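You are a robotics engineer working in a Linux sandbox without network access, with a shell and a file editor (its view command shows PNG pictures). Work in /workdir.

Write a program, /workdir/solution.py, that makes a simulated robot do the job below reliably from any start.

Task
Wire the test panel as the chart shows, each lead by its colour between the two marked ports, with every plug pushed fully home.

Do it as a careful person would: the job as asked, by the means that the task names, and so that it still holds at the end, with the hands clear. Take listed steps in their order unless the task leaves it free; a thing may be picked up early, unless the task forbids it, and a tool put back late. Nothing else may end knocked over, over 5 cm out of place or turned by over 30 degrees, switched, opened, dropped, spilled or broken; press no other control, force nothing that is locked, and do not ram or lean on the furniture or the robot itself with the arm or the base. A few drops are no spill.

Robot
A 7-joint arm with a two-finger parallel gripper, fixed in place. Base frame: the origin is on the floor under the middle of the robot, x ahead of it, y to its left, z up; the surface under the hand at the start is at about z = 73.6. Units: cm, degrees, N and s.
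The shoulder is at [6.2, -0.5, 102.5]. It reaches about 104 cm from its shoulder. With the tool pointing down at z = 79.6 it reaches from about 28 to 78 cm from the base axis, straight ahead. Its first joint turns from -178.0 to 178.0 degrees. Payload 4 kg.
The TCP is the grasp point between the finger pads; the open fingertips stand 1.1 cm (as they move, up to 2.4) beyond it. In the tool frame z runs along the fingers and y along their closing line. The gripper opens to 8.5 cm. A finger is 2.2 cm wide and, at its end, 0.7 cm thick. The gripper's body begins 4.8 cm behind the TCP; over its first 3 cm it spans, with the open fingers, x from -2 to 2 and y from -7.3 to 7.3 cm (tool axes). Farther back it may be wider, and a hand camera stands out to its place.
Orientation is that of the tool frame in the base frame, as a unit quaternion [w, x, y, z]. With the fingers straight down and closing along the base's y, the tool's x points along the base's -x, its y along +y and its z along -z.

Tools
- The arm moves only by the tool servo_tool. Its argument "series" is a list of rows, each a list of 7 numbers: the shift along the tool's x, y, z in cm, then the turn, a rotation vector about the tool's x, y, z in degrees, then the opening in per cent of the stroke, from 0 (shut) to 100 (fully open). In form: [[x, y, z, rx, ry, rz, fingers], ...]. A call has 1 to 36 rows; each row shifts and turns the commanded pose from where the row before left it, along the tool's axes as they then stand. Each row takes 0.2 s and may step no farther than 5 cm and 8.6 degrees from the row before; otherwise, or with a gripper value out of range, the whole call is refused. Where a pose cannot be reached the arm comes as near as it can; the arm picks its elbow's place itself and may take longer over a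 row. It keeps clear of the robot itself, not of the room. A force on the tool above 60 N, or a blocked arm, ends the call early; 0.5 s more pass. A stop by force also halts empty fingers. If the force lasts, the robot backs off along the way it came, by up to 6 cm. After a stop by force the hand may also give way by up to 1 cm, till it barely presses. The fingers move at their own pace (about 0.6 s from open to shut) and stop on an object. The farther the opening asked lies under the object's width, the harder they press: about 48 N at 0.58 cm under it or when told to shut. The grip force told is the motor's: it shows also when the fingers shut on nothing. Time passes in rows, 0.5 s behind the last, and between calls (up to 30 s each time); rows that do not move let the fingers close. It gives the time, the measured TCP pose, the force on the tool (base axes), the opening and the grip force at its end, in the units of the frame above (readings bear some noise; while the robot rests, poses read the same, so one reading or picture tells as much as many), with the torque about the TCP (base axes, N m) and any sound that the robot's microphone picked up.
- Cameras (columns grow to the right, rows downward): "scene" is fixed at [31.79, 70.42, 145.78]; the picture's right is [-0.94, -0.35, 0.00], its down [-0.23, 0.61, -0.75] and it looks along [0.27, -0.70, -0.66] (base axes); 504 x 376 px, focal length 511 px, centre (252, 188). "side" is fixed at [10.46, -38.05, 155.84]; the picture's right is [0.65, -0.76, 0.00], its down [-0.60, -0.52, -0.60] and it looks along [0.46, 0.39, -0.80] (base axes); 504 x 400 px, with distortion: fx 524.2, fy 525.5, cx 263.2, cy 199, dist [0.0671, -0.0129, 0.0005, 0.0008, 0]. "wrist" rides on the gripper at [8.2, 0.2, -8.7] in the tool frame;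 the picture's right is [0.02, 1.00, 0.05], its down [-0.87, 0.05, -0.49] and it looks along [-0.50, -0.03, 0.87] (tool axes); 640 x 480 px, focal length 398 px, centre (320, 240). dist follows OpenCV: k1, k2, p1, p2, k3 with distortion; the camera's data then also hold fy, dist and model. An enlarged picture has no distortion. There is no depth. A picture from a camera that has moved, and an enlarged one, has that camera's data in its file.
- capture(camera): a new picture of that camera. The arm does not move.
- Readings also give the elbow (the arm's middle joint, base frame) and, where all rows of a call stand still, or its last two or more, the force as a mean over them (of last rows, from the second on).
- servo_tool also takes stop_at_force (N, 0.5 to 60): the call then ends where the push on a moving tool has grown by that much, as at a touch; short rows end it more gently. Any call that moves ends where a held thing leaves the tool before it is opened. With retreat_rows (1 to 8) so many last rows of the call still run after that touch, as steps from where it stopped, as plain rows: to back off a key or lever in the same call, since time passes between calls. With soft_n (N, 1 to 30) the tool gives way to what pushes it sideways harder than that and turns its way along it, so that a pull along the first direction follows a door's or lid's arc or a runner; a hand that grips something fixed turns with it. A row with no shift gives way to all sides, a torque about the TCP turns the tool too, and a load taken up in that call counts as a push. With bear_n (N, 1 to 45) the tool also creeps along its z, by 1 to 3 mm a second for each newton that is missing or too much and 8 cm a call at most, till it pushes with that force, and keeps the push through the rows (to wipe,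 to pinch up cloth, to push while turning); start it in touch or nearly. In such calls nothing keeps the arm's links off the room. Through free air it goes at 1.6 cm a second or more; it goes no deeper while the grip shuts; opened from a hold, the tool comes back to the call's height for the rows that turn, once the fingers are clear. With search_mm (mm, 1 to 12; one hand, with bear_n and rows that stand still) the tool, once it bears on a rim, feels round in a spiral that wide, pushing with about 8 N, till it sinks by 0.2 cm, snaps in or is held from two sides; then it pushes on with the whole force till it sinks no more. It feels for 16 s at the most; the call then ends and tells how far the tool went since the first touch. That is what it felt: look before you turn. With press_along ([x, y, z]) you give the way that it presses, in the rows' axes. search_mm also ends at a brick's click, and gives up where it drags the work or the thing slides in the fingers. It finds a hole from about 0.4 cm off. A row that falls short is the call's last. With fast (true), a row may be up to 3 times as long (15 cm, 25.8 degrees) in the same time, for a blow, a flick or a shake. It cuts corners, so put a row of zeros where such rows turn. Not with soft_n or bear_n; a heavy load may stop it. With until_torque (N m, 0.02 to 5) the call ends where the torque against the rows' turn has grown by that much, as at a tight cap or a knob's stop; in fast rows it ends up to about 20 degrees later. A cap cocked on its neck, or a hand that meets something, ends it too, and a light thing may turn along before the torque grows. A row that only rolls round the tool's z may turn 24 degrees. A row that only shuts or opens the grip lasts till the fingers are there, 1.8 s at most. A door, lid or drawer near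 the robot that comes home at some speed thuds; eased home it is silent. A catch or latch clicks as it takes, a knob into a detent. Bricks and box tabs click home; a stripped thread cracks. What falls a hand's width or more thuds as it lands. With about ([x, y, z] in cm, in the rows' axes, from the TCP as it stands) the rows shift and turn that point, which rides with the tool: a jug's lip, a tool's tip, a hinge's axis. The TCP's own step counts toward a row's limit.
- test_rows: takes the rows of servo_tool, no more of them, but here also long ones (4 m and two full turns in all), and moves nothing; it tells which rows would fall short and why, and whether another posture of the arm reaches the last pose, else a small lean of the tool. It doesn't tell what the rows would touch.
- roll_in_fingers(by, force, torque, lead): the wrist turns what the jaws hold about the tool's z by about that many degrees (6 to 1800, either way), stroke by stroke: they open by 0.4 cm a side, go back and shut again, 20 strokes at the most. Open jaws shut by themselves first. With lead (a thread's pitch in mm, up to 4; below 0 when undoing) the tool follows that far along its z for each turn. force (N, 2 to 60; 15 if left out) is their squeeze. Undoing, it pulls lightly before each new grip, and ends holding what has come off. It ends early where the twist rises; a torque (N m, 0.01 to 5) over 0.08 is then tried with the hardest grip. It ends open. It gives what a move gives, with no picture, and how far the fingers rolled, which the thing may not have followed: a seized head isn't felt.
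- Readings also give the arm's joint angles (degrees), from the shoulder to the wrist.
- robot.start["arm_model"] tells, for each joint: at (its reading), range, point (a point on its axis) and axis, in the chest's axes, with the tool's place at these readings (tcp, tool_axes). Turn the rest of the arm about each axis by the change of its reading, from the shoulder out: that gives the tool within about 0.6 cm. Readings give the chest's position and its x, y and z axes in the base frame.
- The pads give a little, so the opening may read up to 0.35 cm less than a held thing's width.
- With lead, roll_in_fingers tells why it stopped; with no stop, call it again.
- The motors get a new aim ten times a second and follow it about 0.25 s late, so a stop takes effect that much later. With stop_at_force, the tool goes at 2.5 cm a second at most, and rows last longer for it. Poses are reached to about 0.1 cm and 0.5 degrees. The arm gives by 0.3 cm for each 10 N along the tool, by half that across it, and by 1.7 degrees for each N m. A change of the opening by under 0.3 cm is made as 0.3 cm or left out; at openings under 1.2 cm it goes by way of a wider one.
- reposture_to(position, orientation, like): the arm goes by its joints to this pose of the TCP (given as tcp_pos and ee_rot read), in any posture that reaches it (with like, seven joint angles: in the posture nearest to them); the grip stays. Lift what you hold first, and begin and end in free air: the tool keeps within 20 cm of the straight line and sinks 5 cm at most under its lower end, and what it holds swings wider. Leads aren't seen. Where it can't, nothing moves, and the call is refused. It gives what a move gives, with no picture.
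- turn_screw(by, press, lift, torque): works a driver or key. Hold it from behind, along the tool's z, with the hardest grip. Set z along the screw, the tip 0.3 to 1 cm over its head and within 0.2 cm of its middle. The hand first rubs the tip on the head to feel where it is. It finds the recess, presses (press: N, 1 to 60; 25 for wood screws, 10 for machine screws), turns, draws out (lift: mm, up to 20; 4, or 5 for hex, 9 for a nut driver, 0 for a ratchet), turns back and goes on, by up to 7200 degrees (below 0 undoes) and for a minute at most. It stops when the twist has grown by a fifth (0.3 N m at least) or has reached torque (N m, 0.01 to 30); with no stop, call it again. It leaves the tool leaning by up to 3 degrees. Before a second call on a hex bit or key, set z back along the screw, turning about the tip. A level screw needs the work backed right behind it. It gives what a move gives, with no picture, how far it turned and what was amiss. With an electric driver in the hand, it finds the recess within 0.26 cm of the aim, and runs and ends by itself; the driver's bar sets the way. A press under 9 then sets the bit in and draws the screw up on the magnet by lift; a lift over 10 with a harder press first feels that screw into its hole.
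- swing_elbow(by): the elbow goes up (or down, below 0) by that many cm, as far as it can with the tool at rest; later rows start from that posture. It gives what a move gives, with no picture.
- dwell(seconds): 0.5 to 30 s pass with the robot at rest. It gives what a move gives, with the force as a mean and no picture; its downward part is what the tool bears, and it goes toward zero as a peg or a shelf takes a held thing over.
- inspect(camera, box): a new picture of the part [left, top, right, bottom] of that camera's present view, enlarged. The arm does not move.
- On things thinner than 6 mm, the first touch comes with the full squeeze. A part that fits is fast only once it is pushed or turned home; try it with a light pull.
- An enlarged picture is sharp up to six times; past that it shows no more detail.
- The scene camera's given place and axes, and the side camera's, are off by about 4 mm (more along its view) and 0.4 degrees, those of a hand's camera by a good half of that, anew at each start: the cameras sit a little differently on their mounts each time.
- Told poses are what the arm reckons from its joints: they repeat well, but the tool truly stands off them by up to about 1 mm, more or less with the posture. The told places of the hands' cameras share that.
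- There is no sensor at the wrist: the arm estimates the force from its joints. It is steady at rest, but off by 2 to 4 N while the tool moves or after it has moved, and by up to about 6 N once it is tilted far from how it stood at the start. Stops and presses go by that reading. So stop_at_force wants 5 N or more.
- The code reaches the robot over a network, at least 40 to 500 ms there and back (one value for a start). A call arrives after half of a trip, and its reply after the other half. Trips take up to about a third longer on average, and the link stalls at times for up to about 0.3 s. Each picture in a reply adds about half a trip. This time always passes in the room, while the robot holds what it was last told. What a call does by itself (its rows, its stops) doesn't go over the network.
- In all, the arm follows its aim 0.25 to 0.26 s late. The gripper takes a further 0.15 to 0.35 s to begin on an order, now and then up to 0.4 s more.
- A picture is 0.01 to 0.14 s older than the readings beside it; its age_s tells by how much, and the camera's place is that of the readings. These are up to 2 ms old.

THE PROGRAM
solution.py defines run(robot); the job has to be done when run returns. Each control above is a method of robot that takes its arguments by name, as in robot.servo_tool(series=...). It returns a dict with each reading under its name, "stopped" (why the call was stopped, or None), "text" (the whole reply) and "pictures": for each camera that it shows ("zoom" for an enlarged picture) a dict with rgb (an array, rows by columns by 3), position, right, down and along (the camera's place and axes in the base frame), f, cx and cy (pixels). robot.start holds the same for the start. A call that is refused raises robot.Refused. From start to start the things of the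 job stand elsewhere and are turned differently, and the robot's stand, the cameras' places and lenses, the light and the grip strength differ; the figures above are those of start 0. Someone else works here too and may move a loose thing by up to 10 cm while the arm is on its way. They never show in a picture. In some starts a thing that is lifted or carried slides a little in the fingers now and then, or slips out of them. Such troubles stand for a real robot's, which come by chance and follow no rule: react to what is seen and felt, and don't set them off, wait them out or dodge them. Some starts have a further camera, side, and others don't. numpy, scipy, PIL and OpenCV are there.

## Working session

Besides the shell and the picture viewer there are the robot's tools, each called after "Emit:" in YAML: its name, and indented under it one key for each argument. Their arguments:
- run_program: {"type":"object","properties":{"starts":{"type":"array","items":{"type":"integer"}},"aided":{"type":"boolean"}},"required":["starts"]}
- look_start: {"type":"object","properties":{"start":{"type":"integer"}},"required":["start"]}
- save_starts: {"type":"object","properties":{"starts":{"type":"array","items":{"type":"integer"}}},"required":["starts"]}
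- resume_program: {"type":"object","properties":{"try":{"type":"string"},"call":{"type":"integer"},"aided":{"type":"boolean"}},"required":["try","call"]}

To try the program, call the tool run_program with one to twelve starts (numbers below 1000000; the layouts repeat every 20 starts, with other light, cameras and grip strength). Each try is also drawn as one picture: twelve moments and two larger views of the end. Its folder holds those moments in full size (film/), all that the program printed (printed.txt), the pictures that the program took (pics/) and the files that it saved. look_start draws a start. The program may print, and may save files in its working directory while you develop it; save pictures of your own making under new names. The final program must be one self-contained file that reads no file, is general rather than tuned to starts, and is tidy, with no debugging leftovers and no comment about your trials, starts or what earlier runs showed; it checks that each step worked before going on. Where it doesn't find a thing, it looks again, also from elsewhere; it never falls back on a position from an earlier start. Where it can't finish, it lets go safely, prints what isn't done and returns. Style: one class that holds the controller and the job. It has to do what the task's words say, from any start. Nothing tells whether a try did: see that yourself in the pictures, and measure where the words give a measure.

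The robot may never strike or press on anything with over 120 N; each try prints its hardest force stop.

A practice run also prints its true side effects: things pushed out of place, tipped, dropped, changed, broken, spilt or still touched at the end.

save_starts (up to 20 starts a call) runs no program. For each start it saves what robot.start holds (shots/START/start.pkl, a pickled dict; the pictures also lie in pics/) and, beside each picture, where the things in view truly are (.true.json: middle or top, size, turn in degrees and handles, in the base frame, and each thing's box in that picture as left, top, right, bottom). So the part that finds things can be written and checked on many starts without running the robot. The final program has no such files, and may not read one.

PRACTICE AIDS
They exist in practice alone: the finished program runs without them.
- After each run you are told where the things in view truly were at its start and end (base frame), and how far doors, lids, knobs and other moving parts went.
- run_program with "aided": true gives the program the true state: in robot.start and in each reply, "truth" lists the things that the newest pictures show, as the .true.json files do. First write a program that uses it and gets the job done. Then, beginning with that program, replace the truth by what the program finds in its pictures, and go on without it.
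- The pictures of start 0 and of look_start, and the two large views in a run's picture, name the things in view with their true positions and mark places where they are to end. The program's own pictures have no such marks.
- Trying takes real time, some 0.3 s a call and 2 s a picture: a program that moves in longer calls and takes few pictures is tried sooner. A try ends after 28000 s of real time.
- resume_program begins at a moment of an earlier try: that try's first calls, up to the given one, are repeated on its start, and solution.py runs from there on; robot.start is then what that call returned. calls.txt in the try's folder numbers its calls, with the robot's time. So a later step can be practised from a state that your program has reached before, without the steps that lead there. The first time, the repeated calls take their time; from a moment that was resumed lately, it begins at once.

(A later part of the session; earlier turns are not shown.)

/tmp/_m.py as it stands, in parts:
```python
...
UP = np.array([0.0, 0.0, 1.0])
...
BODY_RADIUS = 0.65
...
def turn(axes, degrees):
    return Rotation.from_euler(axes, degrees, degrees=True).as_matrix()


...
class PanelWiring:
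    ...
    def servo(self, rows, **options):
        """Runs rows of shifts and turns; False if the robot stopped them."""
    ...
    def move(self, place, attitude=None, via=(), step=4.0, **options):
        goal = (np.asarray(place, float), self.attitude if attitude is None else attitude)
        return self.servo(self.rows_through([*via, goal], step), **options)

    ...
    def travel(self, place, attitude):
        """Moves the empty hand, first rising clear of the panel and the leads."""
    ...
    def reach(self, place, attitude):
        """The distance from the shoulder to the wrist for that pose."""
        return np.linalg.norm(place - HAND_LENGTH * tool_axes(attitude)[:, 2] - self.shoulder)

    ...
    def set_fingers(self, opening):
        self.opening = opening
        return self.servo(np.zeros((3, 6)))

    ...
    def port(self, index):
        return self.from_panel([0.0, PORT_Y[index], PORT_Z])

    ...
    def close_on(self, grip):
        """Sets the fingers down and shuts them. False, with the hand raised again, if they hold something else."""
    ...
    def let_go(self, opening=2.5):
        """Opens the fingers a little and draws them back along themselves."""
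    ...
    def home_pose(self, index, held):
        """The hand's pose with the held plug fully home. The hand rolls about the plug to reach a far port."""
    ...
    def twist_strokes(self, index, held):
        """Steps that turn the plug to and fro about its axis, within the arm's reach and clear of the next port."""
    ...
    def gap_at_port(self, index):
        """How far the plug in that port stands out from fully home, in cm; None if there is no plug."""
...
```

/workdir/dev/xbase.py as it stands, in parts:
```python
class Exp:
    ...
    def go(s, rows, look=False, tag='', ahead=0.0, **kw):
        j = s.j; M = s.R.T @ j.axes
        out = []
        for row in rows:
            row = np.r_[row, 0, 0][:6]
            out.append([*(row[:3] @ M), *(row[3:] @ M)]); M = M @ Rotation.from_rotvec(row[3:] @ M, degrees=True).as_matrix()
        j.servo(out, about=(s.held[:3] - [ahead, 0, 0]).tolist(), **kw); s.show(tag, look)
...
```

Emit:
resume_program:
  try: "015_start45"
  call: 560

```text
start 45: the program ran to its end; ended at 1597 s after 22 calls; force stops 0; side effects: none; picture: runs/018_start45/film.png
truly, at the start (base frame, cm): black patch lead middle [45.5, -16.2, 73.5]; black patch plug middle [44.5, -4.6, 73.8], turned -172.0 degrees; black patch plug middle [51.6, -1.8, 73.8], turned 166.0 degrees; white patch lead middle [49.8, -21.7, 73.5]; white patch plug middle [51.6, -11.7, 73.8], turned 154.0 degrees; white patch plug middle [54.6, -13.9, 73.8], turned 155.0 degrees; red patch lead middle [53.2, 3.1, 73.6]; red patch plug middle [46.6, 7.7, 73.8], turned -140.0 degrees; red patch plug middle [44.0, 6.7, 73.8], turned -121.0 degrees; blue patch lead middle [34.4, -9.9, 73.5]; blue patch plug middle [32.6, 1.3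, 73.8], turned -155.0 degrees; blue patch plug middle [39.1, 4.2, 73.8], turned 127.0 degrees; test panel middle [72.1, 7.8, 77.6], turned -99.0 degrees
truly, at the end (base frame, cm): black patch lead middle [59.1, 26.3, 74.0]; black patch plug middle [72.7, 34.0, 73.8], turned 72.0 degrees; black patch plug middle [68.5, 10.6, 77.3], turned 71.0 degrees; white patch lead middle [64.4, 23.6, 75.3]; white patch plug middle [70.0, 15.2, 77.3], turned 75.0 degrees; white patch plug middle [72.3, 24.5, 77.3], turned 76.0 degrees; red patch lead middle [53.1, 2.8, 74.6]; red patch plug middle [47.0, 1.1, 73.8], turned -14.0 degrees; red patch plug middle [66.3, 1.1, 77.3], turned 75.0 degrees; blue patch lead middle [55.7, -6.9, 75.3]; blue patch plug middle [61.0, -17.3, 77.2], turned 53.0 degrees; blue patch plug middle [67.6, 5.8, 77.3], turned 75.0 degrees; test panel middle [75.2, 6.3, 77.6], turned -104.0 degrees; wiring chart middle [91.4, 2.6, 87.2], turned -104.0 degrees
start [-0.42  0.01 -0.06] F [-0.4 -0.4  1. ] [-0. -0.]   panel False [0. 0.] gap 0.42
push [-0.42  0.01 -0.06] F [-2.8  0.1  1.6] [-0. -0.]  
yaw [-0.36  0.02 -0.06] F [-1.9 -0.4  0.9] [-0.  0.]  
yaw [-0.35  0.02 -0.06] F [-0.3 -0.3  1.2] [-0.  0.]  
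yaw [-0.34  0.01 -0.06] F [-0.7  0.2  0.2] [-0. -0.]  
pitch [-0.36  0.02 -0.02] F [-0.2  0.8 -0.1] [-0. -0.]  
pitch [-0.36  0.04 -0.05] F [ 0.2  1.1 -0.1] [-0.  0.]  
pitch [-0.35  0.04 -0.02] F [-0.7  0.7 -0.6] [-0. -0.]  
down [-0.35  0.05 -0.06] F [-4.7  0.   7.1] [-1.  0.]  
down [-0.33  0.01 -0.28] F [-6.5 -0.2 13. ] [-0.  1.]  
twist [-0.31 -0.02 -0.43] F [-3.9 -0.2  9.9] [-1.  0.]  
twist [-0.28 -0.01 -0.48] F [-4.4  0.8 10.1] [-1.  0.]  
twist [-0.28  0.   -0.52] F [-2.9 -0.1  9.1] [-0.  0.]  
twist [-0.27  0.   -0.53] F [-4.3  0.   9.2] [-0.  0.]  
twist [-0.27  0.02 -0.55] F [-4.1  0.4  8.9] [-0.  0.]  
up [-0.28  0.02 -0.53] F [0.4 0.2 1.1] [-0. -0.]  
gap 0.5832662538268065 [ 0.074  0.018 -0.   ]
```

```bash
cd /workdir && cat > dev/x1.py <<'E'
def run(robot):
    e = Exp(robot, 'runs/015_start45', 127, 7, [-0.8, 0, 1.7, 0]); j = e.j
    wave = [1] * 3 + [-1] * 6 + [1] * 6 + [-1] * 6 + [1] * 3
    def until(n, rows, tag, **kw):
        for k in range(n):
            if not j.snapped: e.go(rows + Z, False, tag, **kw)
    def regrip():
        e.go([(-0.15, 0, float(np.clip((j.force[2] - 1) / 16, 0, 1)), 0)] + Z, False, 'up')
        j.let_go()
        o = j.port(7); gap = j.gap_at_port(7)
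        _print('GAP', gap, (j.port(7) - o) @ e.R)
        if gap is None or gap < 0.05: return True
        e.home, e.att = j.home_pose(7, e.held); e.R = turn('z', j.heading)
        j.close_on({"place": e.home - gap * e.R[:, 0], "attitude": e.att, "opening": 2.8, "width": 2 * BODY_RADIUS * j.scale, "point": j.port(7)})
    until(4, [(0.01, 0, 0, 0, 0, 2 * r) for r in wave], 'yaw', ahead=2.3)
    if regrip(): return
    until(4, [(0.01, 0, 0, 0, 2 * r, 0) for r in wave], 'pitch', ahead=2.3)
    if regrip(): return
    until(1, [(0, 0, -0.2, 0)] * 2, 'down')
    until(4, [(0.01, 0, 0, 4 * r) for r in wave], 'twist')
    if regrip(): return
    until(4, [(0.01, 0.08 * r, 0, 0) for r in wave], 'side')
    if regrip(): return
E
./mkx x1
```

```text
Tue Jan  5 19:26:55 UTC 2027
```

Emit:
resume_program:
  try: "015_start45"
  call: 560

```text
start 45: the program ran to its end; ended at 1691 s after 59 calls; force stops 0; side effects: blue patch lead a is still touched; picture: runs/019_start45/film.png
truly, at the start (base frame, cm): black patch lead middle [45.5, -16.2, 73.5]; black patch plug middle [44.5, -4.6, 73.8], turned -172.0 degrees; black patch plug middle [51.6, -1.8, 73.8], turned 166.0 degrees; white patch lead middle [49.8, -21.7, 73.5]; white patch plug middle [51.6, -11.7, 73.8], turned 154.0 degrees; white patch plug middle [54.6, -13.9, 73.8], turned 155.0 degrees; red patch lead middle [53.2, 3.1, 73.6]; red patch plug middle [46.6, 7.7, 73.8], turned -140.0 degrees; red patch plug middle [44.0, 6.7, 73.8], turned -121.0 degrees; blue patch lead middle [34.4, -9.9, 73.5]; blue patch plug middle [32.6, 1.3, 73.8], turned -155.0 degrees; blue patch plug middle [39.1, 4.2, 73.8], turned 127.0 degrees; test panel middle [72.1, 7.8, 77.6], turned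 -99.0 degrees
truly, at the end (base frame, cm): black patch lead middle [59.7, 25.7, 74.0]; black patch plug middle [72.7, 34.0, 73.8], turned 70.0 degrees; black patch plug middle [69.5, 9.8, 77.3], turned 74.0 degrees; white patch lead middle [64.7, 22.7, 75.3]; white patch plug middle [70.7, 14.5, 77.3], turned 78.0 degrees; white patch plug middle [72.5, 23.9, 77.3], turned 79.0 degrees; red patch lead middle [54.8, 1.9, 74.6]; red patch plug middle [48.4, 0.8, 73.8], turned -22.0 degrees; red patch plug middle [67.9, 0.2, 77.3], turned 78.0 degrees; blue patch lead middle [57.8, -8.4, 75.5]; blue patch plug middle [63.8, -18.5, 77.3], turned 79.0 degrees; blue patch plug middle [68.8, 4.9, 77.3], turned 78.0 degrees; test panel middle [76.5, 5.9, 77.6], turned -101.0 degrees; wiring chart middle [92.7, 2.3, 87.2], turned -101.0 degrees
start [-0.42  0.01 -0.06] F [-0.4 -0.4  1. ] [-0. -0.]   panel False [0. 0.] gap 0.42
yaw [-0.32 -0.01 -0.07] F [-4.7  1.4  1.9] [-0. -0.]  
yaw [-0.06 -0.06 -0.05] F [-4.9  0.5  0.8] [-0. -0.]  
yaw [ 0.17 -0.08 -0.07] F [-3.6 -0.9  0.6] [-0.  0.]  
yaw [ 0.43 -0.11 -0.05] F [-3.4 -0.5  1.1] [-1. -0.]  
up [ 0.43 -0.09 -0.06] F [-0.1 -2.1  1.2] [-1.  0.]  
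GAP 0.4757609259426126 [ 0.592 -0.102 -0.002]
pitch [-0.28 -0.04  0.07] F [-4.5  1.   1.3] [-1.  0.]  
pitch [-0.01 -0.05  0.14] F [-3.3 -1.3  1.5] [-0.  0.]  
pitch [ 0.21 -0.08  0.1 ] F [-5.2 -0.5  0.6] [-0. -0.]  
pitch [ 0.47 -0.07  0.1 ] F [-4.9 -1.1  1.9] [-0.  0.]  
up [ 0.45 -0.08  0.12] F [ 2.3 -1.  -0.1] [-0.  0.]  
GAP 0.4754268807543867 [ 0.837 -0.106 -0.002]
down [-0.45 -0.03  0.  ] F [-2.6  1.8  6.5] [-0.  0.]  
twist [-0.28 -0.03 -0.01] F [-4.9  2.3  6.1] [-0. -0.]  
twist [-0.05 -0.07 -0.01] F [-5.5  1.8  5.1] [-0. -0.]  
twist [ 0.21 -0.11 -0.04] F [-6.8 -0.4  6.6] [-0. -0.]  
twist [ 0.41 -0.15 -0.05] F [-6.6 -0.6  6.3] [-0.  0.]  
up [ 0.4  -0.14 -0.04] F [ 0.1 -2.8  0.7] [-0.  0.]  
GAP 0.4107221587923039 [ 0.745 -0.144  0.004]
side [-0.32 -0.04  0.03] F [-5.1 -1.2  2. ] [ 0. -0.]  
side [-0.11 -0.06  0.03] F [-6.1 -0.6  1.6] [ 0. -0.]  
side [ 0.15 -0.06  0.01] F [-3.6 -1.4  0.4] [ 0. -0.]  
side [ 0.37 -0.07  0.01] F [-5.6 -2.   0.2] [ 0. -0.]  
up [ 0.37 -0.07  0.01] F [-2.8 -1.5 -0.4] [-0. -0.]  
GAP 0.41389821919678926 [ 0.763 -0.126 -0.001]
```

```bash
cd /workdir && cat dev/pushes.py | head -20; for r in 014_start41 015_start41 014_start46 015_start46 014_start45 015_start45; do echo "## $r"; ./py dev/pushes.py runs/$r | cut -c1-200; done
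```

```text
import sys,re
for d in sys.argv[1:]:
    print('##',d); cur=None
    for l in open(d+'/log.txt'):
        m=re.match(r'  push (\w+) (\d) \[(.*)\] (\S+) (\w+)',l)
        if m:
            x=[float(a) for a in m.group(3).split()]
            if cur!=m.group(2): print('\n' if cur else '',m.group(1),m.group(2),end=': '); cur=m.group(2)
            print('%.2f/%.0f%s'%(x[0],float(m.group(4)),'*' if m.group(5)=='True' else ''),end=' ')
        elif l.startswith('gap') and cur: print('gap',l.split()[3]); cur=None
## 014_start41
## runs/014_start41
 white 2: -0.34/1 -0.09/0* 0.04/3* gap -0.061
 white 1: -0.63/-1 -0.45/-1 -0.28/4 -0.17/6 0.16/4* 0.21/7* gap -0.044
 black 3: -0.53/3 -0.40/3 -0.18/4 0.08/4* 0.16/6* gap -0.065
 black 0: -0.01/-0* 0.09/3* gap -0.073
 red 5: -0.19/1 -0.03/2* 0.09/4* gap -0.062
 red 6: -0.26/5 -0.03/4* 0.07/5* gap -0.052
 blue 4: -0.36/3 -0.15/3 0.01/4* 0.03/8* gap -0.061
 blue 7: -0.50/4 -0.38/5 -0.12/3 0.04/5* 0.06/11* gap -0.046
## 015_start41
## runs/015_start41
 white 2: -0.33/3 -0.01/-0* 0.05/4* gap -0.062
 white 1: -0.40/3 -0.17/4 0.06/4* 0.05/7* gap -0.044
 black 3: -0.45/2 -0.30/3 -0.07/4* 0.11/6* gap -0.042
 black 0: -0.53/-1 -0.35/2 -0.15/1 0.04/1* 0.21/4* gap -0.053
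 red 5: -0.34/4 -0.05/4* 0.04/3* gap -0.068
 red 6: -0.21/0 -0.03/3* 0.19/4* gap -0.055
 blue 4: -0.41/3 -0.27/4 -0.02/2* 0.08/5* gap -0.058
 blue 7: -0.10/4 0.15/4 0.42/-0 0.60/4 gap 0.35
 blue 7: -0.15/2 0.11/1 0.24/1 0.40/4 0.69/1 gap 0.334
 blue 7: -0.30/3 -0.12/4 0.13/1 0.39/2 0.58/3 gap 0.065
 blue 7: 0.09/4* 0.33/2* gap -0.04
## 014_start46
## runs/014_start46
 white 2: -1.06/-2 -0.77/0 -0.61/3 -0.52/3 -0.45/6 -0.27/7 0.06/6* 0.16/8* gap -0.062
 white 1: -0.71/-2 -0.59/-0 -0.49/4 -0.30/5 -0.20/8 -0.01/5 0.14/4* 0.14/7* gap -0.052
 black 3: -0.38/2 -0.23/5 -0.05/5* 0.10/7* gap -0.062
 red 5: -0.76/1 -0.59/4 -0.50/5 -0.41/7 -0.23/4 -0.11/3* 0.02/7* gap -0.068
 red 6: -0.73/1 -0.57/2 -0.37/3 -0.30/5 -0.22/7 -0.12/10 0.12/6* 0.22/6* gap -0.076
 black 0: -0.50/-0 -0.38/5 -0.02/1 0.05/1 0.22/2* 0.23/7* gap -0.084
 blue 4: -0.80/2 -0.60/1 -0.39/2 -0.33/5 -0.23/8 -0.18/6 0.05/7 0.22/8* 0.23/12* gap -0.064
 blue 7: -0.45/3 -0.32/5 -0.11/4* 0.02/9* gap -0.078
 black 3: -0.40/1 -0.27/4 0.03/2 0.16/7* 0.28/8* gap -0.058
## 015_start46
## runs/015_start46
 white 2: -1.03/-0 -0.84/2 -0.63/0 -0.49/5 -0.42/7 -0.24/7 0.04/6* 0.04/10* gap -0.071
 white 1: -0.77/1 -0.61/-2 -0.54/3 -0.33/6 -0.24/8 -0.07/3 0.08/5* 0.10/8* gap -0.045
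 black 3: -0.54/3 -0.42/2 -0.25/4 -0.02/5* 0.04/9* gap -0.072
 black 0: -0.20/5 0.04/4* 0.07/6* gap -0.111
 blue 4: -0.91/4 -0.64/0 -0.53/3 -0.43/6 -0.33/9 -0.12/3* 0.00/6* gap -0.058
 blue 7: -0.55/4 -0.40/5 -0.23/5 -0.01/7* 0.02/7* gap -0.07
 red 5: -0.55/6 -0.50/2 -0.45/5 -0.19/6* -0.05/7* gap -0.083
 red 6: -0.47/4 -0.32/4 -0.23/7 0.07/2 0.15/4* 0.27/6* gap -0.072
## 014_start45
## runs/014_start45
 black 3: -0.67/4 -0.49/5 -0.38/6 -0.10/5* 0.04/6* gap -0.059
 black 0: -0.55/2 -0.43/4 -0.34/6 -0.04/3* 0.11/6* gap -0.054
 white 2: -0.75/-2 -0.60/2 -0.48/6 -0.24/3 -0.17/8 -0.13/5 0.12/6* 0.27/6* gap -0.062
 white 1: -0.91/4 -0.61/-1 -0.50/2 -0.38/6 -0.11/3 0.08/4* 0.10/9* gap -0.017
 blue 4: -1.01/4 -0.64/-0 -0.58/3 -0.47/4 -0.38/7 0.01/5 0.17/6* 0.19/9* gap -0.023
 blue 7: -0.76/-1 -0.64/3 -0.54/3 -0.45/6 -0.23/5 0.03/5* 0.05/9* gap -0.041
 red 5: -1.22/1 -1.04/3 -0.92/3 -0.59/3 -0.50/5 -0.38/5 -0.30/7 -0.07/7 0.10/8* 0.12/11* gap -0.071
 red 6: -0.78/2 -0.57/4 -0.48/5 -0.38/8 -0.34/6 -0.11/7 0.11/7* 0.12/11* gap -0.046
 red 5: -0.89/3 -0.62/1 -0.47/3 -0.39/5 -0.29/8 -0.25/7 -0.01/6 0.16/8* 0.18/11* gap -0.034
## 015_start45
## runs/015_start45
 black 3: -0.47/3 -0.26/4 0.00/5 0.07/8 0.32/1* 0.40/3* gap -0.034
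 black 0: -0.57/2 -0.37/1 -0.13/1 0.05/-0 0.32/2 0.46/1 0.69/1 gap 0.597
 black 0: -0.04/2 0.18/1 0.40/0 0.62/2 gap 0.728
 black 0: -0.25/1 -0.02/4 0.20/1 0.42/0 0.58/2 gap 0.632
 white 2: -0.73/-0 -0.56/0 -0.46/2 -0.27/4 0.03/-0 0.15/4 0.34/4 0.57/6 gap 0.426
 white 2: -0.35/2 -0.23/7 -0.20/5 -0.12/6 0.12/7* 0.23/8* gap -0.017
 white 1: -0.82/-1 -0.65/2 -0.56/2 -0.40/4 -0.33/6 -0.13/6 0.05/6* 0.07/10* gap 0.005
 red 5: -0.94/3 -0.60/0 -0.49/6 -0.41/7 -0.33/9 -0.10/5 0.06/6* 0.08/10* gap -0.064
 black 0: -0.06/0 0.12/1 0.39/2 0.55/2 gap 0.29
 blue 4: -0.91/3 -0.58/-0 -0.46/4 -0.36/6 -0.08/5 -0.03/7 0.28/4* 0.43/8* gap -0.052
 blue 7: -0.72/3 -0.55/4 -0.20/2 -0.06/3 0.07/5 0.33/3 0.52/4 gap 0.437
 blue 7: -0.36/6 -0.30/3 -0.15/4 0.08/4 0.26/3 0.42/4 0.67/5 gap 0.433
 blue 7: -0.36/3 -0.15/5 0.06/7 0.22/1 0.30/3 0.51/5 gap 0.458
 red 6: -0.83/4 -0.51/-0 -0.42/4 -0.34/5 -0.07/8 -0.06/5 0.16/6 0.31/7 0.50/6 0.71/7 gap 0.294
 red 6: -0.29/6 -0.25/7 -0.25/6 -0.08/6 0.11/7 0.30/8 0.52/7 gap 0.31
 red 6: -0.33/6 -0.33/5 -0.18/8 -0.14/6 0.04/6 0.28/6* 0.45/7* gap -0.083
 black 0: -0.54/3 -0.44/6 -0.41/5 -0.34/7 -0.06/4* 0.08/4* gap -0.066
 blue 7: -0.39/6 -0.34/4 -0.20/4 0.02/5 0.25/6 0.44/4 0.67/6 gap 0.494
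 blue 7: -0.32/5 -0.26/1 -0.11/6 0.12/4 0.28/5 0.52/5 gap 0.541
```

```bash
cd /workdir && cat > dev/x1.py <<'E'
def run(robot):
    old = robot.start['clock'] < 203
    e = Exp(robot, 'runs/014_start45' if old else 'runs/015_start45', 22, 0, [-0.987, -0.03, 1.776, -0.092] if old else [-1.005, 0.02, 1.842, 1.371]); j = e.j
    _print(old, j.twist_strokes(0, e.held).cumsum().round(), j.reach(e.home, e.att))
    for k in range(11):
        e.go([(0.1, 0, 0, 0)] + Z, False, 'push')
    e.go([(-0.2, 0, 0, 0)] + Z, False, 'push')
    j.let_go()
    o = j.port(0); gap = j.gap_at_port(0)
    _print('GAP', gap, (j.port(0) - o) @ e.R)
E
./mkx x1; sed -n 66,72p runs/014_start45/calls.txt
```

```text
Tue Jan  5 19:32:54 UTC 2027
66 192.7 s servo_tool
67 193.2 s inspect
68 195.3 s servo_tool
69 196.5 s servo_tool
70 199.2 s servo_tool
71 204.8 s servo_tool
72 210.5 s servo_tool
```

Emit:
resume_program:
  try: "015_start45"
  call: 70

```text
start 45: the program ran to its end; ended at 235 s after 19 calls; force stops 0; side effects: none; picture: runs/020_start45/film.png
truly, at the start (base frame, cm): black patch lead middle [45.5, -16.2, 73.5]; black patch plug middle [44.5, -4.6, 73.8], turned -172.0 degrees; black patch plug middle [51.6, -1.8, 73.8], turned 166.0 degrees; white patch lead middle [49.8, -21.7, 73.5]; white patch plug middle [51.6, -11.7, 73.8], turned 154.0 degrees; white patch plug middle [54.6, -13.9, 73.8], turned 155.0 degrees; red patch lead middle [53.2, 3.1, 73.6]; red patch plug middle [46.6, 7.7, 73.8], turned -140.0 degrees; red patch plug middle [44.0, 6.7, 73.8], turned -121.0 degrees; blue patch lead middle [34.4, -9.9, 73.5]; blue patch plug middle [32.6, 1.3, 73.8], turned -155.0 degrees; blue patch plug middle [39.1, 4.2, 73.8],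 turned 127.0 degrees; test panel middle [72.1, 7.8, 77.6], turned -99.0 degrees
truly, at the end (base frame, cm): black patch lead middle [54.7, 25.9, 74.0]; black patch plug middle [67.7, 34.8, 73.8], turned 79.0 degrees; black patch plug middle [65.6, 11.5, 77.3], turned 79.0 degrees; white patch lead middle [49.8, -21.7, 73.5]; white patch plug middle [51.5, -11.7, 73.8], turned 155.0 degrees; white patch plug middle [54.6, -14.0, 73.8], turned 155.0 degrees; red patch lead middle [53.0, 3.9, 73.6]; red patch plug middle [47.2, 9.9, 73.8], turned -148.0 degrees; red patch plug middle [45.3, 10.0, 73.8], turned -138.0 degrees; blue patch lead middle [34.4, -9.9, 73.5]; blue patch plug middle [32.6, 1.3, 73.8], turned -155.0 degrees; blue patch plug middle [39.1, 4.2, 73.8], turned 126.0 degrees; test panel middle [72.6, 7.8, 77.6], turned -100.0 degrees; green club t-shirt middle [85.7, 60.0, 76.3], its own corners (two of the hem, then the upper outer ends) [[93.6, 59.5, 73.3], [86.4, 59.6, 73.2], [82.1, 70.4, 73.2], [90.2, 51.7, 73.2]], the middle of its top edge [77.7, 63.4, 73.6], 21% lying open; wiring chart middle [88.7, 3.6, 87.2], turned -100.0 degrees
start [-0.72  0.14  0.03] F [-0.6 -0.9 -0.7] [10. -1.]   panel False [0. 0.] gap 0.72
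False [ 4.  8. 12. 16. 11.  6.  2. -3. -8. -3.  2.  6. 11. 16. 11.  6.  2. -3. -8. -4.  0.] 69.03230780391723
push [-0.66  0.1  -0.  ] F [-1.5 -0.2 -0.5] [10. -1.]  
push [-0.62  0.06 -0.  ] F [-2.2 -0.2 -0.4] [10. -1.]  
push [-0.55  0.05 -0.01] F [-3.5 -1.1 -0.7] [10. -1.]  
push [-0.49  0.07 -0.  ] F [-3.5 -0.4  0.2] [10. -1.]  
push [-0.44  0.07 -0.  ] F [-4.2 -0.6  0.6] [10. -1.]  
push [-0.34  0.05  0.  ] F [-5.1 -0.9  1. ] [10. -2.]  
push [-0.18  0.05  0.  ] F [-4.7  0.1  0.6] [10. -1.]  
push [-0.07  0.11  0.03] F [-4.5  0.1  0.8] [10. -1.]  
push [ 0.01  0.07 -0.01] F [-4.4  0.3  0.5] [10. -1.]  
push [ 0.13  0.09 -0.02] F [-4.1  0.1  0.5] [10. -1.]  
push [0.2  0.09 0.01] F [-3.8  0.6 -0.3] [10. -1.]  
push [ 0.13  0.06 -0.01] F [-1.3  1.4 -0.3] [10. -1.]  
GAP None [0.848 0.097 0.007]
```

Emit:
resume_program:
  try: "014_start45"
  call: 70

```text
start 45: the program ran to its end; ended at 229 s after 19 calls; force stops 0; side effects: none; picture: runs/021_start45/film.png
truly, at the start (base frame, cm): black patch lead middle [45.5, -16.2, 73.5]; black patch plug middle [44.5, -4.6, 73.8], turned -172.0 degrees; black patch plug middle [51.6, -1.8, 73.8], turned 166.0 degrees; white patch lead middle [49.8, -21.7, 73.5]; white patch plug middle [51.6, -11.7, 73.8], turned 154.0 degrees; white patch plug middle [54.6, -13.9, 73.8], turned 155.0 degrees; red patch lead middle [53.2, 3.1, 73.6]; red patch plug middle [46.6, 7.7, 73.8], turned -140.0 degrees; red patch plug middle [44.0, 6.7, 73.8], turned -121.0 degrees; blue patch lead middle [34.4, -9.9, 73.5]; blue patch plug middle [32.6, 1.3, 73.8], turned -155.0 degrees; blue patch plug middle [39.1, 4.2, 73.8], turned 127.0 degrees; test panel middle [72.1, 7.8, 77.6], turned -99.0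 degrees
truly, at the end (base frame, cm): black patch lead middle [55.0, 25.8, 74.7]; black patch plug middle [68.6, 35.2, 77.4], turned 84.0 degrees; black patch plug middle [65.1, 11.5, 77.3], turned 78.0 degrees; white patch lead middle [49.8, -21.7, 73.5]; white patch plug middle [51.6, -11.7, 73.8], turned 155.0 degrees; white patch plug middle [54.6, -14.0, 73.8], turned 155.0 degrees; red patch lead middle [53.0, 4.0, 73.6]; red patch plug middle [47.0, 10.2, 73.8], turned -146.0 degrees; red patch plug middle [45.2, 9.8, 73.8], turned -139.0 degrees; blue patch lead middle [34.4, -9.9, 73.5]; blue patch plug middle [32.6, 1.3, 73.8], turned -155.0 degrees; blue patch plug middle [39.1, 4.2, 73.8], turned 126.0 degrees; test panel middle [72.1, 7.8, 77.6], turned -99.0 degrees; green club t-shirt middle [85.7, 60.0, 76.3], its own corners (two of the hem, then the upper outer ends) [[93.6, 59.5, 73.3], [86.4, 59.6, 73.2], [82.1, 70.4, 73.2], [90.2, 51.7, 73.2]], the middle of its top edge [77.7, 63.4, 73.6], 21% lying open; wiring chart middle [88.3, 3.7, 87.2], turned -99.0 degrees
start [-0.72  0.02 -0.03] F [-1.3 -1.8  0. ] [ 8. -0.]   panel False [0. 0.] gap 0.72
True [ 4.  8. 12. 16. 11.  6.  2. -3. -8. -3.  2.  6. 11. 16. 11.  6.  2. -3. -8. -4.  0.] 68.99565180780009
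push [-0.73  0.02  0.01] F [-2.4 -0.9 -0.3] [ 8. -0.]  
push [-0.66 -0.02  0.03] F [-4.4 -1.5  1.2] [ 8. -0.]  
push [-0.65 -0.01  0.02] F [-5.9 -2.3  1.1] [ 8. -0.]  
push [-0.63 -0.02  0.03] F [-7.1 -2.1  1.3] [ 8. -0.]  
push [-0.47 -0.04  0.06] F [-7.5 -2.6  2.4] [ 8. -0.]  
push [-0.47 -0.04  0.06] F [-8.5 -2.7  2.5] [ 8. -0.]  
push [-0.45 -0.04  0.07] F [-9.4 -2.8  2.4] [ 8. -0.]  
push [-0.41 -0.05  0.05] F [-10.2  -2.4   2.5] [ 8. -0.]  
push [-0.37 -0.04  0.05] F [-12.   -3.8   2.4] [ 8. -0.]  
push [-0.36 -0.03  0.07] F [-12.9  -4.3   3.3] [ 8. -1.]  
push [-0.35 -0.03  0.07] F [-13.7  -4.4   3.5] [ 8. -1.]  
push [-0.35 -0.03  0.07] F [-10.8  -2.7   2.6] [ 8. -0.]  
GAP 0.3925284661798729 [ 0.031 -0.007  0.002]
```

```bash
cd /workdir && cat > dev/x1.py <<'E'
def run(robot):
    e = Exp(robot, 'runs/015_start45', 22, 0, [0.25, 0, 1.776, 0]); j = e.j
    j.set_fingers(0.0)
    for y in (0, 7, 0):
        e.home, e.att = j.home_pose(y, e.held); e.att = e.att + [0, 0, 20]
        j.travel(e.home - 4 * e.inward + 8 * UP, e.att)
        j.move(e.home - 2.5 * e.inward, e.att)
        j.move(e.home - 0.5 * e.inward, e.att, step=0.2, stop_at_force=5.0)
        out = []
        for k in range(12):
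            j.servo([[*(0.12 * e.inward @ j.axes), 0, 0, 0], [0] * 6, [0] * 6]); out.append('%.2f/%.0f' % ((j.tcp - e.home) @ e.inward, -j.force @ e.inward))
        _print(y, *out)
        j.move(j.tcp - 4 * e.inward)
E
./mkx x1
```

```text
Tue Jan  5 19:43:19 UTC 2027
```

Emit:
resume_program:
  try: "015_start45"
  call: 20

```text
start 45: the program ran to its end; ended at 148 s after 53 calls; force stops 0; side effects: none; picture: runs/022_start45/film.png
truly, at the start (base frame, cm): black patch lead middle [45.5, -16.2, 73.5]; black patch plug middle [44.5, -4.6, 73.8], turned -172.0 degrees; black patch plug middle [51.6, -1.8, 73.8], turned 166.0 degrees; white patch lead middle [49.8, -21.7, 73.5]; white patch plug middle [51.6, -11.7, 73.8], turned 154.0 degrees; white patch plug middle [54.6, -13.9, 73.8], turned 155.0 degrees; red patch lead middle [53.2, 3.1, 73.6]; red patch plug middle [46.6, 7.7, 73.8], turned -140.0 degrees; red patch plug middle [44.0, 6.7, 73.8], turned -121.0 degrees; blue patch lead middle [34.4, -9.9, 73.5]; blue patch plug middle [32.6, 1.3, 73.8], turned -155.0 degrees; blue patch plug middle [39.1, 4.2, 73.8], turned 127.0 degrees; test panel middle [72.1, 7.8, 77.6], turned -99.0 degrees
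truly, at the end (base frame, cm): black patch lead middle [45.5, -16.2, 73.5]; black patch plug middle [44.5, -4.6, 73.8], turned -172.0 degrees; black patch plug middle [51.6, -1.8, 73.8], turned 166.0 degrees; white patch lead middle [49.8, -21.7, 73.5]; white patch plug middle [51.6, -11.7, 73.8], turned 154.0 degrees; white patch plug middle [54.6, -13.9, 73.8], turned 155.0 degrees; red patch lead middle [53.2, 3.1, 73.6]; red patch plug middle [46.6, 7.7, 73.8], turned -140.0 degrees; red patch plug middle [44.0, 6.7, 73.8], turned -121.0 degrees; blue patch lead middle [34.4, -9.9, 73.5]; blue patch plug middle [32.6, 1.3, 73.8], turned -155.0 degrees; blue patch plug middle [39.1, 4.2, 73.8], turned 127.0 degrees; test panel middle [73.7, 7.6, 77.6], turned -100.0 degrees; green club t-shirt middle [85.7, 60.0, 76.3], its own corners (two of the hem, then the upper outer ends) [[93.6, 59.5, 73.3], [86.4, 59.6, 73.2], [82.1, 70.4, 73.2], [90.2, 51.7, 73.2]], the middle of its top edge [77.7, 63.4, 73.6], 21% lying open; wiring chart middle [89.8, 3.4, 87.2], turned -100.0 degrees
start [  1.49 -29.95  32.46] F [ 1.4 -0.3 -1. ] [ 0. 40.]   panel False [0. 0.] gap -1.49
0 -0.51/3 -0.43/4 -0.32/4 -0.23/4 -0.23/4 0.07/4 0.07/5 0.25/4 0.37/4 0.38/5 0.59/4 0.71/4
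7 -0.49/4 -0.33/4 -0.20/3 -0.20/4 -0.03/4 0.09/4 0.23/5 0.23/6 0.41/6 0.57/5 0.72/4 0.77/5
0 -0.49/1 -0.37/0 -0.18/0 -0.10/-0 0.03/-0 0.12/-1 0.30/-0 0.39/-1 0.53/-0 0.60/0 0.76/-0 0.80/1
```

Emit:
resume_program:
  try: "014_start45"
  call: 20

```text
start 45: the program ran to its end; ended at 148 s after 53 calls; force stops 0; side effects: none; picture: runs/023_start45/film.png
truly, at the start (base frame, cm): black patch lead middle [45.5, -16.2, 73.5]; black patch plug middle [44.5, -4.6, 73.8], turned -172.0 degrees; black patch plug middle [51.6, -1.8, 73.8], turned 166.0 degrees; white patch lead middle [49.8, -21.7, 73.5]; white patch plug middle [51.6, -11.7, 73.8], turned 154.0 degrees; white patch plug middle [54.6, -13.9, 73.8], turned 155.0 degrees; red patch lead middle [53.2, 3.1, 73.6]; red patch plug middle [46.6, 7.7, 73.8], turned -140.0 degrees; red patch plug middle [44.0, 6.7, 73.8], turned -121.0 degrees; blue patch lead middle [34.4, -9.9, 73.5]; blue patch plug middle [32.6, 1.3, 73.8], turned -155.0 degrees; blue patch plug middle [39.1, 4.2, 73.8], turned 127.0 degrees; test panel middle [72.1, 7.8, 77.6], turned -99.0 degrees
truly, at the end (base frame, cm): black patch lead middle [45.5, -16.2, 73.5]; black patch plug middle [44.5, -4.6, 73.8], turned -172.0 degrees; black patch plug middle [51.6, -1.8, 73.8], turned 166.0 degrees; white patch lead middle [49.8, -21.7, 73.5]; white patch plug middle [51.6, -11.7, 73.8], turned 154.0 degrees; white patch plug middle [54.6, -13.9, 73.8], turned 155.0 degrees; red patch lead middle [53.2, 3.1, 73.6]; red patch plug middle [46.6, 7.7, 73.8], turned -140.0 degrees; red patch plug middle [44.0, 6.7, 73.8], turned -121.0 degrees; blue patch lead middle [34.4, -9.9, 73.5]; blue patch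 plug middle [32.6, 1.3, 73.8], turned -155.0 degrees; blue patch plug middle [39.1, 4.2, 73.8], turned 127.0 degrees; test panel middle [73.5, 7.6, 77.6], turned -100.0 degrees; green club t-shirt middle [85.7, 60.0, 76.3], its own corners (two of the hem, then the upper outer ends) [[93.6, 59.5, 73.3], [86.4, 59.6, 73.2], [82.1, 70.4, 73.2], [90.2, 51.7, 73.2]], the middle of its top edge [77.7, 63.4, 73.6], 21% lying open; wiring chart middle [89.7, 3.5, 87.2], turned -100.0 degrees
start [  1.47 -29.95  32.54] F [ 0.9 -0.5 -1.4] [-0. 40.]   panel False [0. 0.] gap -1.47
0 -0.73/2 -0.72/3 -0.72/5 -0.54/4 -0.41/3 -0.32/4 -0.19/4 -0.06/4 0.09/5 0.10/6 0.29/5 0.43/5
7 -0.69/3 -0.69/4 -0.44/3 -0.31/2 -0.20/2 -0.06/3 -0.06/4 0.11/5 0.22/5 0.36/5 0.53/4 0.64/5
0 -0.40/-0 -0.29/-0 -0.15/1 -0.07/-1 0.06/-0 0.22/1 0.30/0 0.43/-0 0.51/1 0.54/2 0.62/3 0.68/3
```

```bash
cd /workdir && cat > dev/x1.py <<'E'
def run(robot):
    old = robot.start['clock'] < 203
    e = Exp(robot, 'runs/014_start45' if old else 'runs/015_start45', 22, 0, [-0.987, -0.03, 1.776, -0.092] if old else [-1.005, 0.02, 1.842, 1.371]); j = e.j
    def push(n, step, tag):
        out = []
        for k in range(n):
            j.servo([[*(step * e.inward @ j.axes), 0, 0, 0], [0] * 6, [0] * 6]); out.append('%.2f/%.0f%s' % ((j.tcp - e.home) @ e.inward, -j.force @ e.inward, '*' * j.snapped))
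        _print(tag, *out, '|', ((j.tcp - e.home) @ e.R).round(2), (j.force @ e.R).round(1), j.reply['torque'], j.gap)
    if old:
        push(10, 0.15, 'in'); push(8, 0.15, 'in'); push(8, -0.2, 'out')
    else:
        for dy, dz in ((-0.1, 0.0), (0.0, -0.08), (0, 0.16)):
            push(2, -0.5, 'out')
            e.go([(0, dy, dz, 0)] + Z)
            push(9, 0.17, 'in')
        push(1, -0.3, 'out')
    j.let_go()
    o = j.port(0); gap = j.gap_at_port(0)
    _print('GAP', gap, (j.port(0) - o) @ e.R)
E
./mkx x1
```

```text
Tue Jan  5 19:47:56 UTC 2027
```

Emit:
resume_program:
  try: "014_start45"
  call: 70

```text
start 45: the program ran to its end; ended at 251 s after 33 calls; force stops 0; side effects: none; picture: runs/024_start45/film.png
truly, at the start (base frame, cm): black patch lead middle [45.5, -16.2, 73.5]; black patch plug middle [44.5, -4.6, 73.8], turned -172.0 degrees; black patch plug middle [51.6, -1.8, 73.8], turned 166.0 degrees; white patch lead middle [49.8, -21.7, 73.5]; white patch plug middle [51.6, -11.7, 73.8], turned 154.0 degrees; white patch plug middle [54.6, -13.9, 73.8], turned 155.0 degrees; red patch lead middle [53.2, 3.1, 73.6]; red patch plug middle [46.6, 7.7, 73.8], turned -140.0 degrees; red patch plug middle [44.0, 6.7, 73.8], turned -121.0 degrees; blue patch lead middle [34.4, -9.9, 73.5]; blue patch plug middle [32.6, 1.3, 73.8], turned -155.0 degrees; blue patch plug middle [39.1, 4.2, 73.8], turned 127.0 degrees; test panel middle [72.1, 7.8, 77.6], turned -99.0 degrees
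truly, at the end (base frame, cm): black patch lead middle [55.7, 25.9, 74.6]; black patch plug middle [69.6, 35.1, 77.3], turned 71.0 degrees; black patch plug middle [65.4, 11.5, 77.3], turned 77.0 degrees; white patch lead middle [49.8, -21.7, 73.5]; white patch plug middle [51.6, -11.7, 73.8], turned 155.0 degrees; white patch plug middle [54.6, -14.0, 73.8], turned 155.0 degrees; red patch lead middle [53.0, 4.0, 73.6]; red patch plug middle [47.0, 10.2, 73.8], turned -146.0 degrees; red patch plug middle [45.2, 9.8, 73.8], turned -139.0 degrees; blue patch lead middle [34.4, -9.9, 73.5]; blue patch plug middle [32.6, 1.3, 73.8], turned -155.0 degrees; blue patch plug middle [39.1, 4.2, 73.8], turned 126.0 degrees; test panel middle [72.4, 7.8, 77.6], turned -100.0 degrees; green club t-shirt middle [85.7, 60.0, 76.3], its own corners (two of the hem, then the upper outer ends) [[93.6, 59.5, 73.3], [86.4, 59.6, 73.2], [82.1, 70.4, 73.2], [90.2, 51.7, 73.2]], the middle of its top edge [77.7, 63.4, 73.6], 21% lying open; wiring chart middle [88.5, 3.6, 87.2], turned -100.0 degrees
start [-0.72  0.02 -0.03] F [-1.3 -1.8  0. ] [ 8. -0.]   panel False [0. 0.] gap 0.72
in -0.71/3 -0.68/5 -0.67/7 -0.66/8 -0.41/8 -0.35/11 -0.34/11 0.06/9* 0.12/10* 0.12/12* | [ 0.12 -0.03  0.07] [-11.6  -4.5   3.1] [-0.27, 0.16, -0.33] 1.36
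in 0.13/15* 0.14/17* 0.15/19* 0.16/21* 0.27/22* 0.42/23* 0.58/22* 0.70/22* | [0.7  0.09 0.04] [-22.   -7.7   6.8] [-0.17, 0.24, -0.42] 1.36
out 0.70/19* 0.69/15* 0.68/12* 0.67/7* 0.67/6* 0.67/3* 0.66/-1* 0.65/-3* | [ 0.65  0.06 -0.04] [ 2.9  3.  -1.1] [-0.06, -0.04, -0.29] 1.36
GAP -0.0073289700434352395 [0.568 0.079 0.006]
```

Emit:
resume_program:
  try: "015_start45"
  call: 70

```text
start 45: the program ran to its end; ended at 274 s after 44 calls; force stops 0; side effects: none; picture: runs/025_start45/film.png
truly, at the start (base frame, cm): black patch lead middle [45.5, -16.2, 73.5]; black patch plug middle [44.5, -4.6, 73.8], turned -172.0 degrees; black patch plug middle [51.6, -1.8, 73.8], turned 166.0 degrees; white patch lead middle [49.8, -21.7, 73.5]; white patch plug middle [51.6, -11.7, 73.8], turned 154.0 degrees; white patch plug middle [54.6, -13.9, 73.8], turned 155.0 degrees; red patch lead middle [53.2, 3.1, 73.6]; red patch plug middle [46.6, 7.7, 73.8], turned -140.0 degrees; red patch plug middle [44.0, 6.7, 73.8], turned -121.0 degrees; blue patch lead middle [34.4, -9.9, 73.5]; blue patch plug middle [32.6, 1.3, 73.8], turned -155.0 degrees; blue patch plug middle [39.1, 4.2, 73.8], turned 127.0 degrees; test panel middle [72.1, 7.8, 77.6], turned -99.0 degrees
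truly, at the end (base frame, cm): black patch lead middle [55.1, 25.9, 73.9]; black patch plug middle [68.1, 34.7, 73.8], turned 79.0 degrees; black patch plug middle [65.8, 11.6, 77.3], turned 76.0 degrees; white patch lead middle [49.8, -21.7, 73.5]; white patch plug middle [51.5, -11.7, 73.8], turned 155.0 degrees; white patch plug middle [54.6, -14.0, 73.8], turned 155.0 degrees; red patch lead middle [53.0, 3.9, 73.6]; red patch plug middle [47.2, 9.9, 73.8], turned -148.0 degrees; red patch plug middle [45.3, 10.0, 73.8], turned -138.0 degrees; blue patch lead middle [34.4, -9.9, 73.5]; blue patch plug middle [32.6, 1.3, 73.8], turned -155.0 degrees; blue patch plug middle [39.1, 4.2, 73.8], turned 126.0 degrees; test panel middle [72.9, 7.7, 77.6], turned -101.0 degrees; green club t-shirt middle [85.7, 60.0, 76.3], its own corners (two of the hem, then the upper outer ends) [[93.6, 59.5, 73.3], [86.4, 59.6, 73.2], [82.1, 70.4, 73.2], [90.2, 51.7, 73.2]], the middle of its top edge [77.7, 63.4, 73.6], 21% lying open; wiring chart middle [88.9, 3.5, 87.2], turned -101.0 degrees
start [-0.72  0.14  0.03] F [-0.6 -0.9 -0.7] [10. -1.]   panel False [0. 0.] gap 0.72
out -1.23/-1 -1.70/-1 | [-1.7   0.05  0.02] [ 1.  -0.7 -0.4] [0.1, 0.18, -0.21] 1.36
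 [-1.73 -0.02  0.03] F [ 0.9 -0.4 -1.2] [10. -1.]  
in -1.51/-0 -1.41/1 -1.18/0 -1.03/-0 -0.90/1 -0.69/1 -0.59/3 -0.53/3 -0.37/4 | [-0.37 -0.   -0.01] [-4.5 -1.7  0.2] [0.04, -0.13, -0.33] 1.36
out -0.64/-1 -1.23/-1 | [-1.23 -0.04 -0.05] [ 1.2 -0.8 -0.3] [-0.02, 0.13, -0.01] 1.36
 [-1.19 -0.02 -0.13] F [ 1.7 -0.8  0.5] [10. -1.]  
in -1.01/-1 -0.81/-1 -0.68/0 -0.54/2 -0.49/3 -0.40/5 -0.14/4 0.03/3 0.18/5 | [ 0.18  0.06 -0.03] [-4.8 -0.6  2.4] [-0.02, -0.09, -0.27] 1.36
out -0.15/-1 -0.67/-1 | [-0.67 -0.09 -0.14] [ 1.5 -0.5 -0.2] [0.02, 0.35, -0.3] 1.36
 [-0.65 -0.02  0.08] F [ 1.2 -0.9 -1. ] [10. -1.]  
in -0.47/-1 -0.32/-2 -0.16/-1 0.00/1 0.09/2 0.17/3 0.39/5 0.42/6 0.61/5 | [0.61 0.06 0.03] [-5.  -0.1  1.3] [-0.08, -0.24, -0.07] 1.36
out 0.53/2 | [0.53 0.   0.03] [-1.7  1.1  0.6] [-0.08, -0.19, 0.02] 1.36
GAP None [1.255 0.13  0.013]
```

```bash
cd /workdir && cat > dev/x1.py <<'E'
def run(robot):
    e = Exp(robot, 'runs/014_start45', 22, 0, [-0.987, -0.03, 1.776, -0.092]); j = e.j
    def push(n, step, tag, limit=15):
        out = []
        for k in range(n):
            j.servo([[*(step * e.inward @ j.axes), 0, 0, 0], [0] * 6, [0] * 6]); out.append('%.2f/%.0f%s' % ((j.tcp - e.home) @ e.inward, -j.force @ e.inward, '*' * j.snapped))
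            if -j.force @ e.inward > limit: break
        _print(tag, *out)
        j.servo([[*(np.clip(j.force @ e.inward / 20, -1, 0) * e.inward @ j.axes), 0, 0, 0]])
    def by_plug(i):
        o = j.port(i); gap = j.gap_at_port(i)
        _print('GAP', gap, (j.port(i) - o) @ e.R)
        e.home, e.att = j.home_pose(i, np.array([-1.0, 0, 1.7, 0]))
        j.close_on({"place": e.home - gap * e.R[:, 0], "attitude": e.att, "opening": 2.8, "width": 2 * BODY_RADIUS * j.scale, "point": j.port(i)})
        push(8, 0.15, 'plug%d' % i); j.let_go()
    push(14, 0.15, 'in'); j.let_go()
    by_plug(0); by_plug(3)
    j.set_fingers(0.0)
    e.home, e.att = j.home_pose(1, np.array([0.25, 0, 1.776, 0])); e.att = e.att + [0, 0, 20]
    j.travel(e.home - 4 * e.inward + 8 * UP, e.att)
    j.move(e.home - 2.5 * e.inward, e.att)
    j.move(e.home - 1.3 * e.inward, e.att, step=0.2, stop_at_force=5.0)
    push(9, 0.12, 'finger'); j.move(j.tcp - 3 * e.inward); j.let_go()
    by_plug(0); by_plug(3)
E
./mkx x1
```

```text
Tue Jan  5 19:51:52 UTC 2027
```

Emit:
resume_program:
  try: "014_start45"
  call: 70

```text
start 45: the program ran to its end; ended at 377 s after 103 calls; force stops 0; side effects: none; picture: runs/026_start45/film.png
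truly, at the start (base frame, cm): black patch lead middle [45.5, -16.2, 73.5]; black patch plug middle [44.5, -4.6, 73.8], turned -172.0 degrees; black patch plug middle [51.6, -1.8, 73.8], turned 166.0 degrees; white patch lead middle [49.8, -21.7, 73.5]; white patch plug middle [51.6, -11.7, 73.8], turned 154.0 degrees; white patch plug middle [54.6, -13.9, 73.8], turned 155.0 degrees; red patch lead middle [53.2, 3.1, 73.6]; red patch plug middle [46.6, 7.7, 73.8], turned -140.0 degrees; red patch plug middle [44.0, 6.7, 73.8], turned -121.0 degrees; blue patch lead middle [34.4, -9.9, 73.5]; blue patch plug middle [32.6, 1.3, 73.8], turned -155.0 degrees; blue patch plug middle [39.1, 4.2, 73.8], turned 127.0 degrees; test panel middle [72.1, 7.8, 77.6], turned -99.0 degrees
truly, at the end (base frame, cm): black patch lead middle [57.5, 26.1, 74.6]; black patch plug middle [71.7, 34.9, 77.3], turned 72.0 degrees; black patch plug middle [66.8, 11.4, 77.3], turned 77.0 degrees; white patch lead middle [49.8, -21.7, 73.5]; white patch plug middle [51.6, -11.7, 73.8], turned 155.0 degrees; white patch plug middle [54.6, -14.0, 73.8], turned 155.0 degrees; red patch lead middle [53.0, 4.0, 73.6]; red patch plug middle [47.0, 10.2, 73.8], turned -146.0 degrees; red patch plug middle [45.2, 9.8, 73.8], turned -139.0 degrees; blue patch lead middle [34.4, -9.9, 73.5]; blue patch plug middle [32.6, 1.3, 73.8], turned -155.0 degrees; blue patch plug middle [39.1, 4.2, 73.8], turned 126.0 degrees; test panel middle [73.7, 7.6, 77.6], turned -102.0 degrees; wiring chart middle [89.7, 3.2, 87.2], turned -102.0 degrees
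start [-0.72  0.02 -0.03] F [-1.3 -1.8  0. ] [ 8. -0.]   panel False [0. 0.] gap 0.72
in -0.71/3 -0.69/5 -0.68/8 -0.47/6 -0.43/8 -0.37/11 -0.34/12 -0.30/14 0.14/11* 0.15/14* 0.15/16*
GAP -0.04294344683520029 [ 0.043 -0.029  0.002]
plug0 0.08/2* 0.09/6* 0.09/9* 0.09/11* 0.09/13* 0.10/17*
GAP -0.0516532109839735 [0.018 0.024 0.01 ]
plug3 0.07/4* 0.08/5* 0.08/8* 0.09/10* 0.10/14* 0.11/17*
finger -1.20/1* -1.09/1* -0.98/1* -0.86/1* -0.76/-0* -0.72/3* -0.71/4* -0.61/4* -0.51/4*
GAP -0.034311148461397906 [0.264 0.005 0.   ]
plug0 0.05/3* 0.10/4* 0.27/4* 0.36/4* 0.54/4* 0.68/4* 0.85/5* 1.07/4*
GAP -0.044662051435434405 [ 0.63   0.158 -0.005]
plug3 0.02/2* 0.06/6* 0.34/4* 0.34/7* 0.58/5* 0.65/6* 0.87/5* 0.95/7*
```

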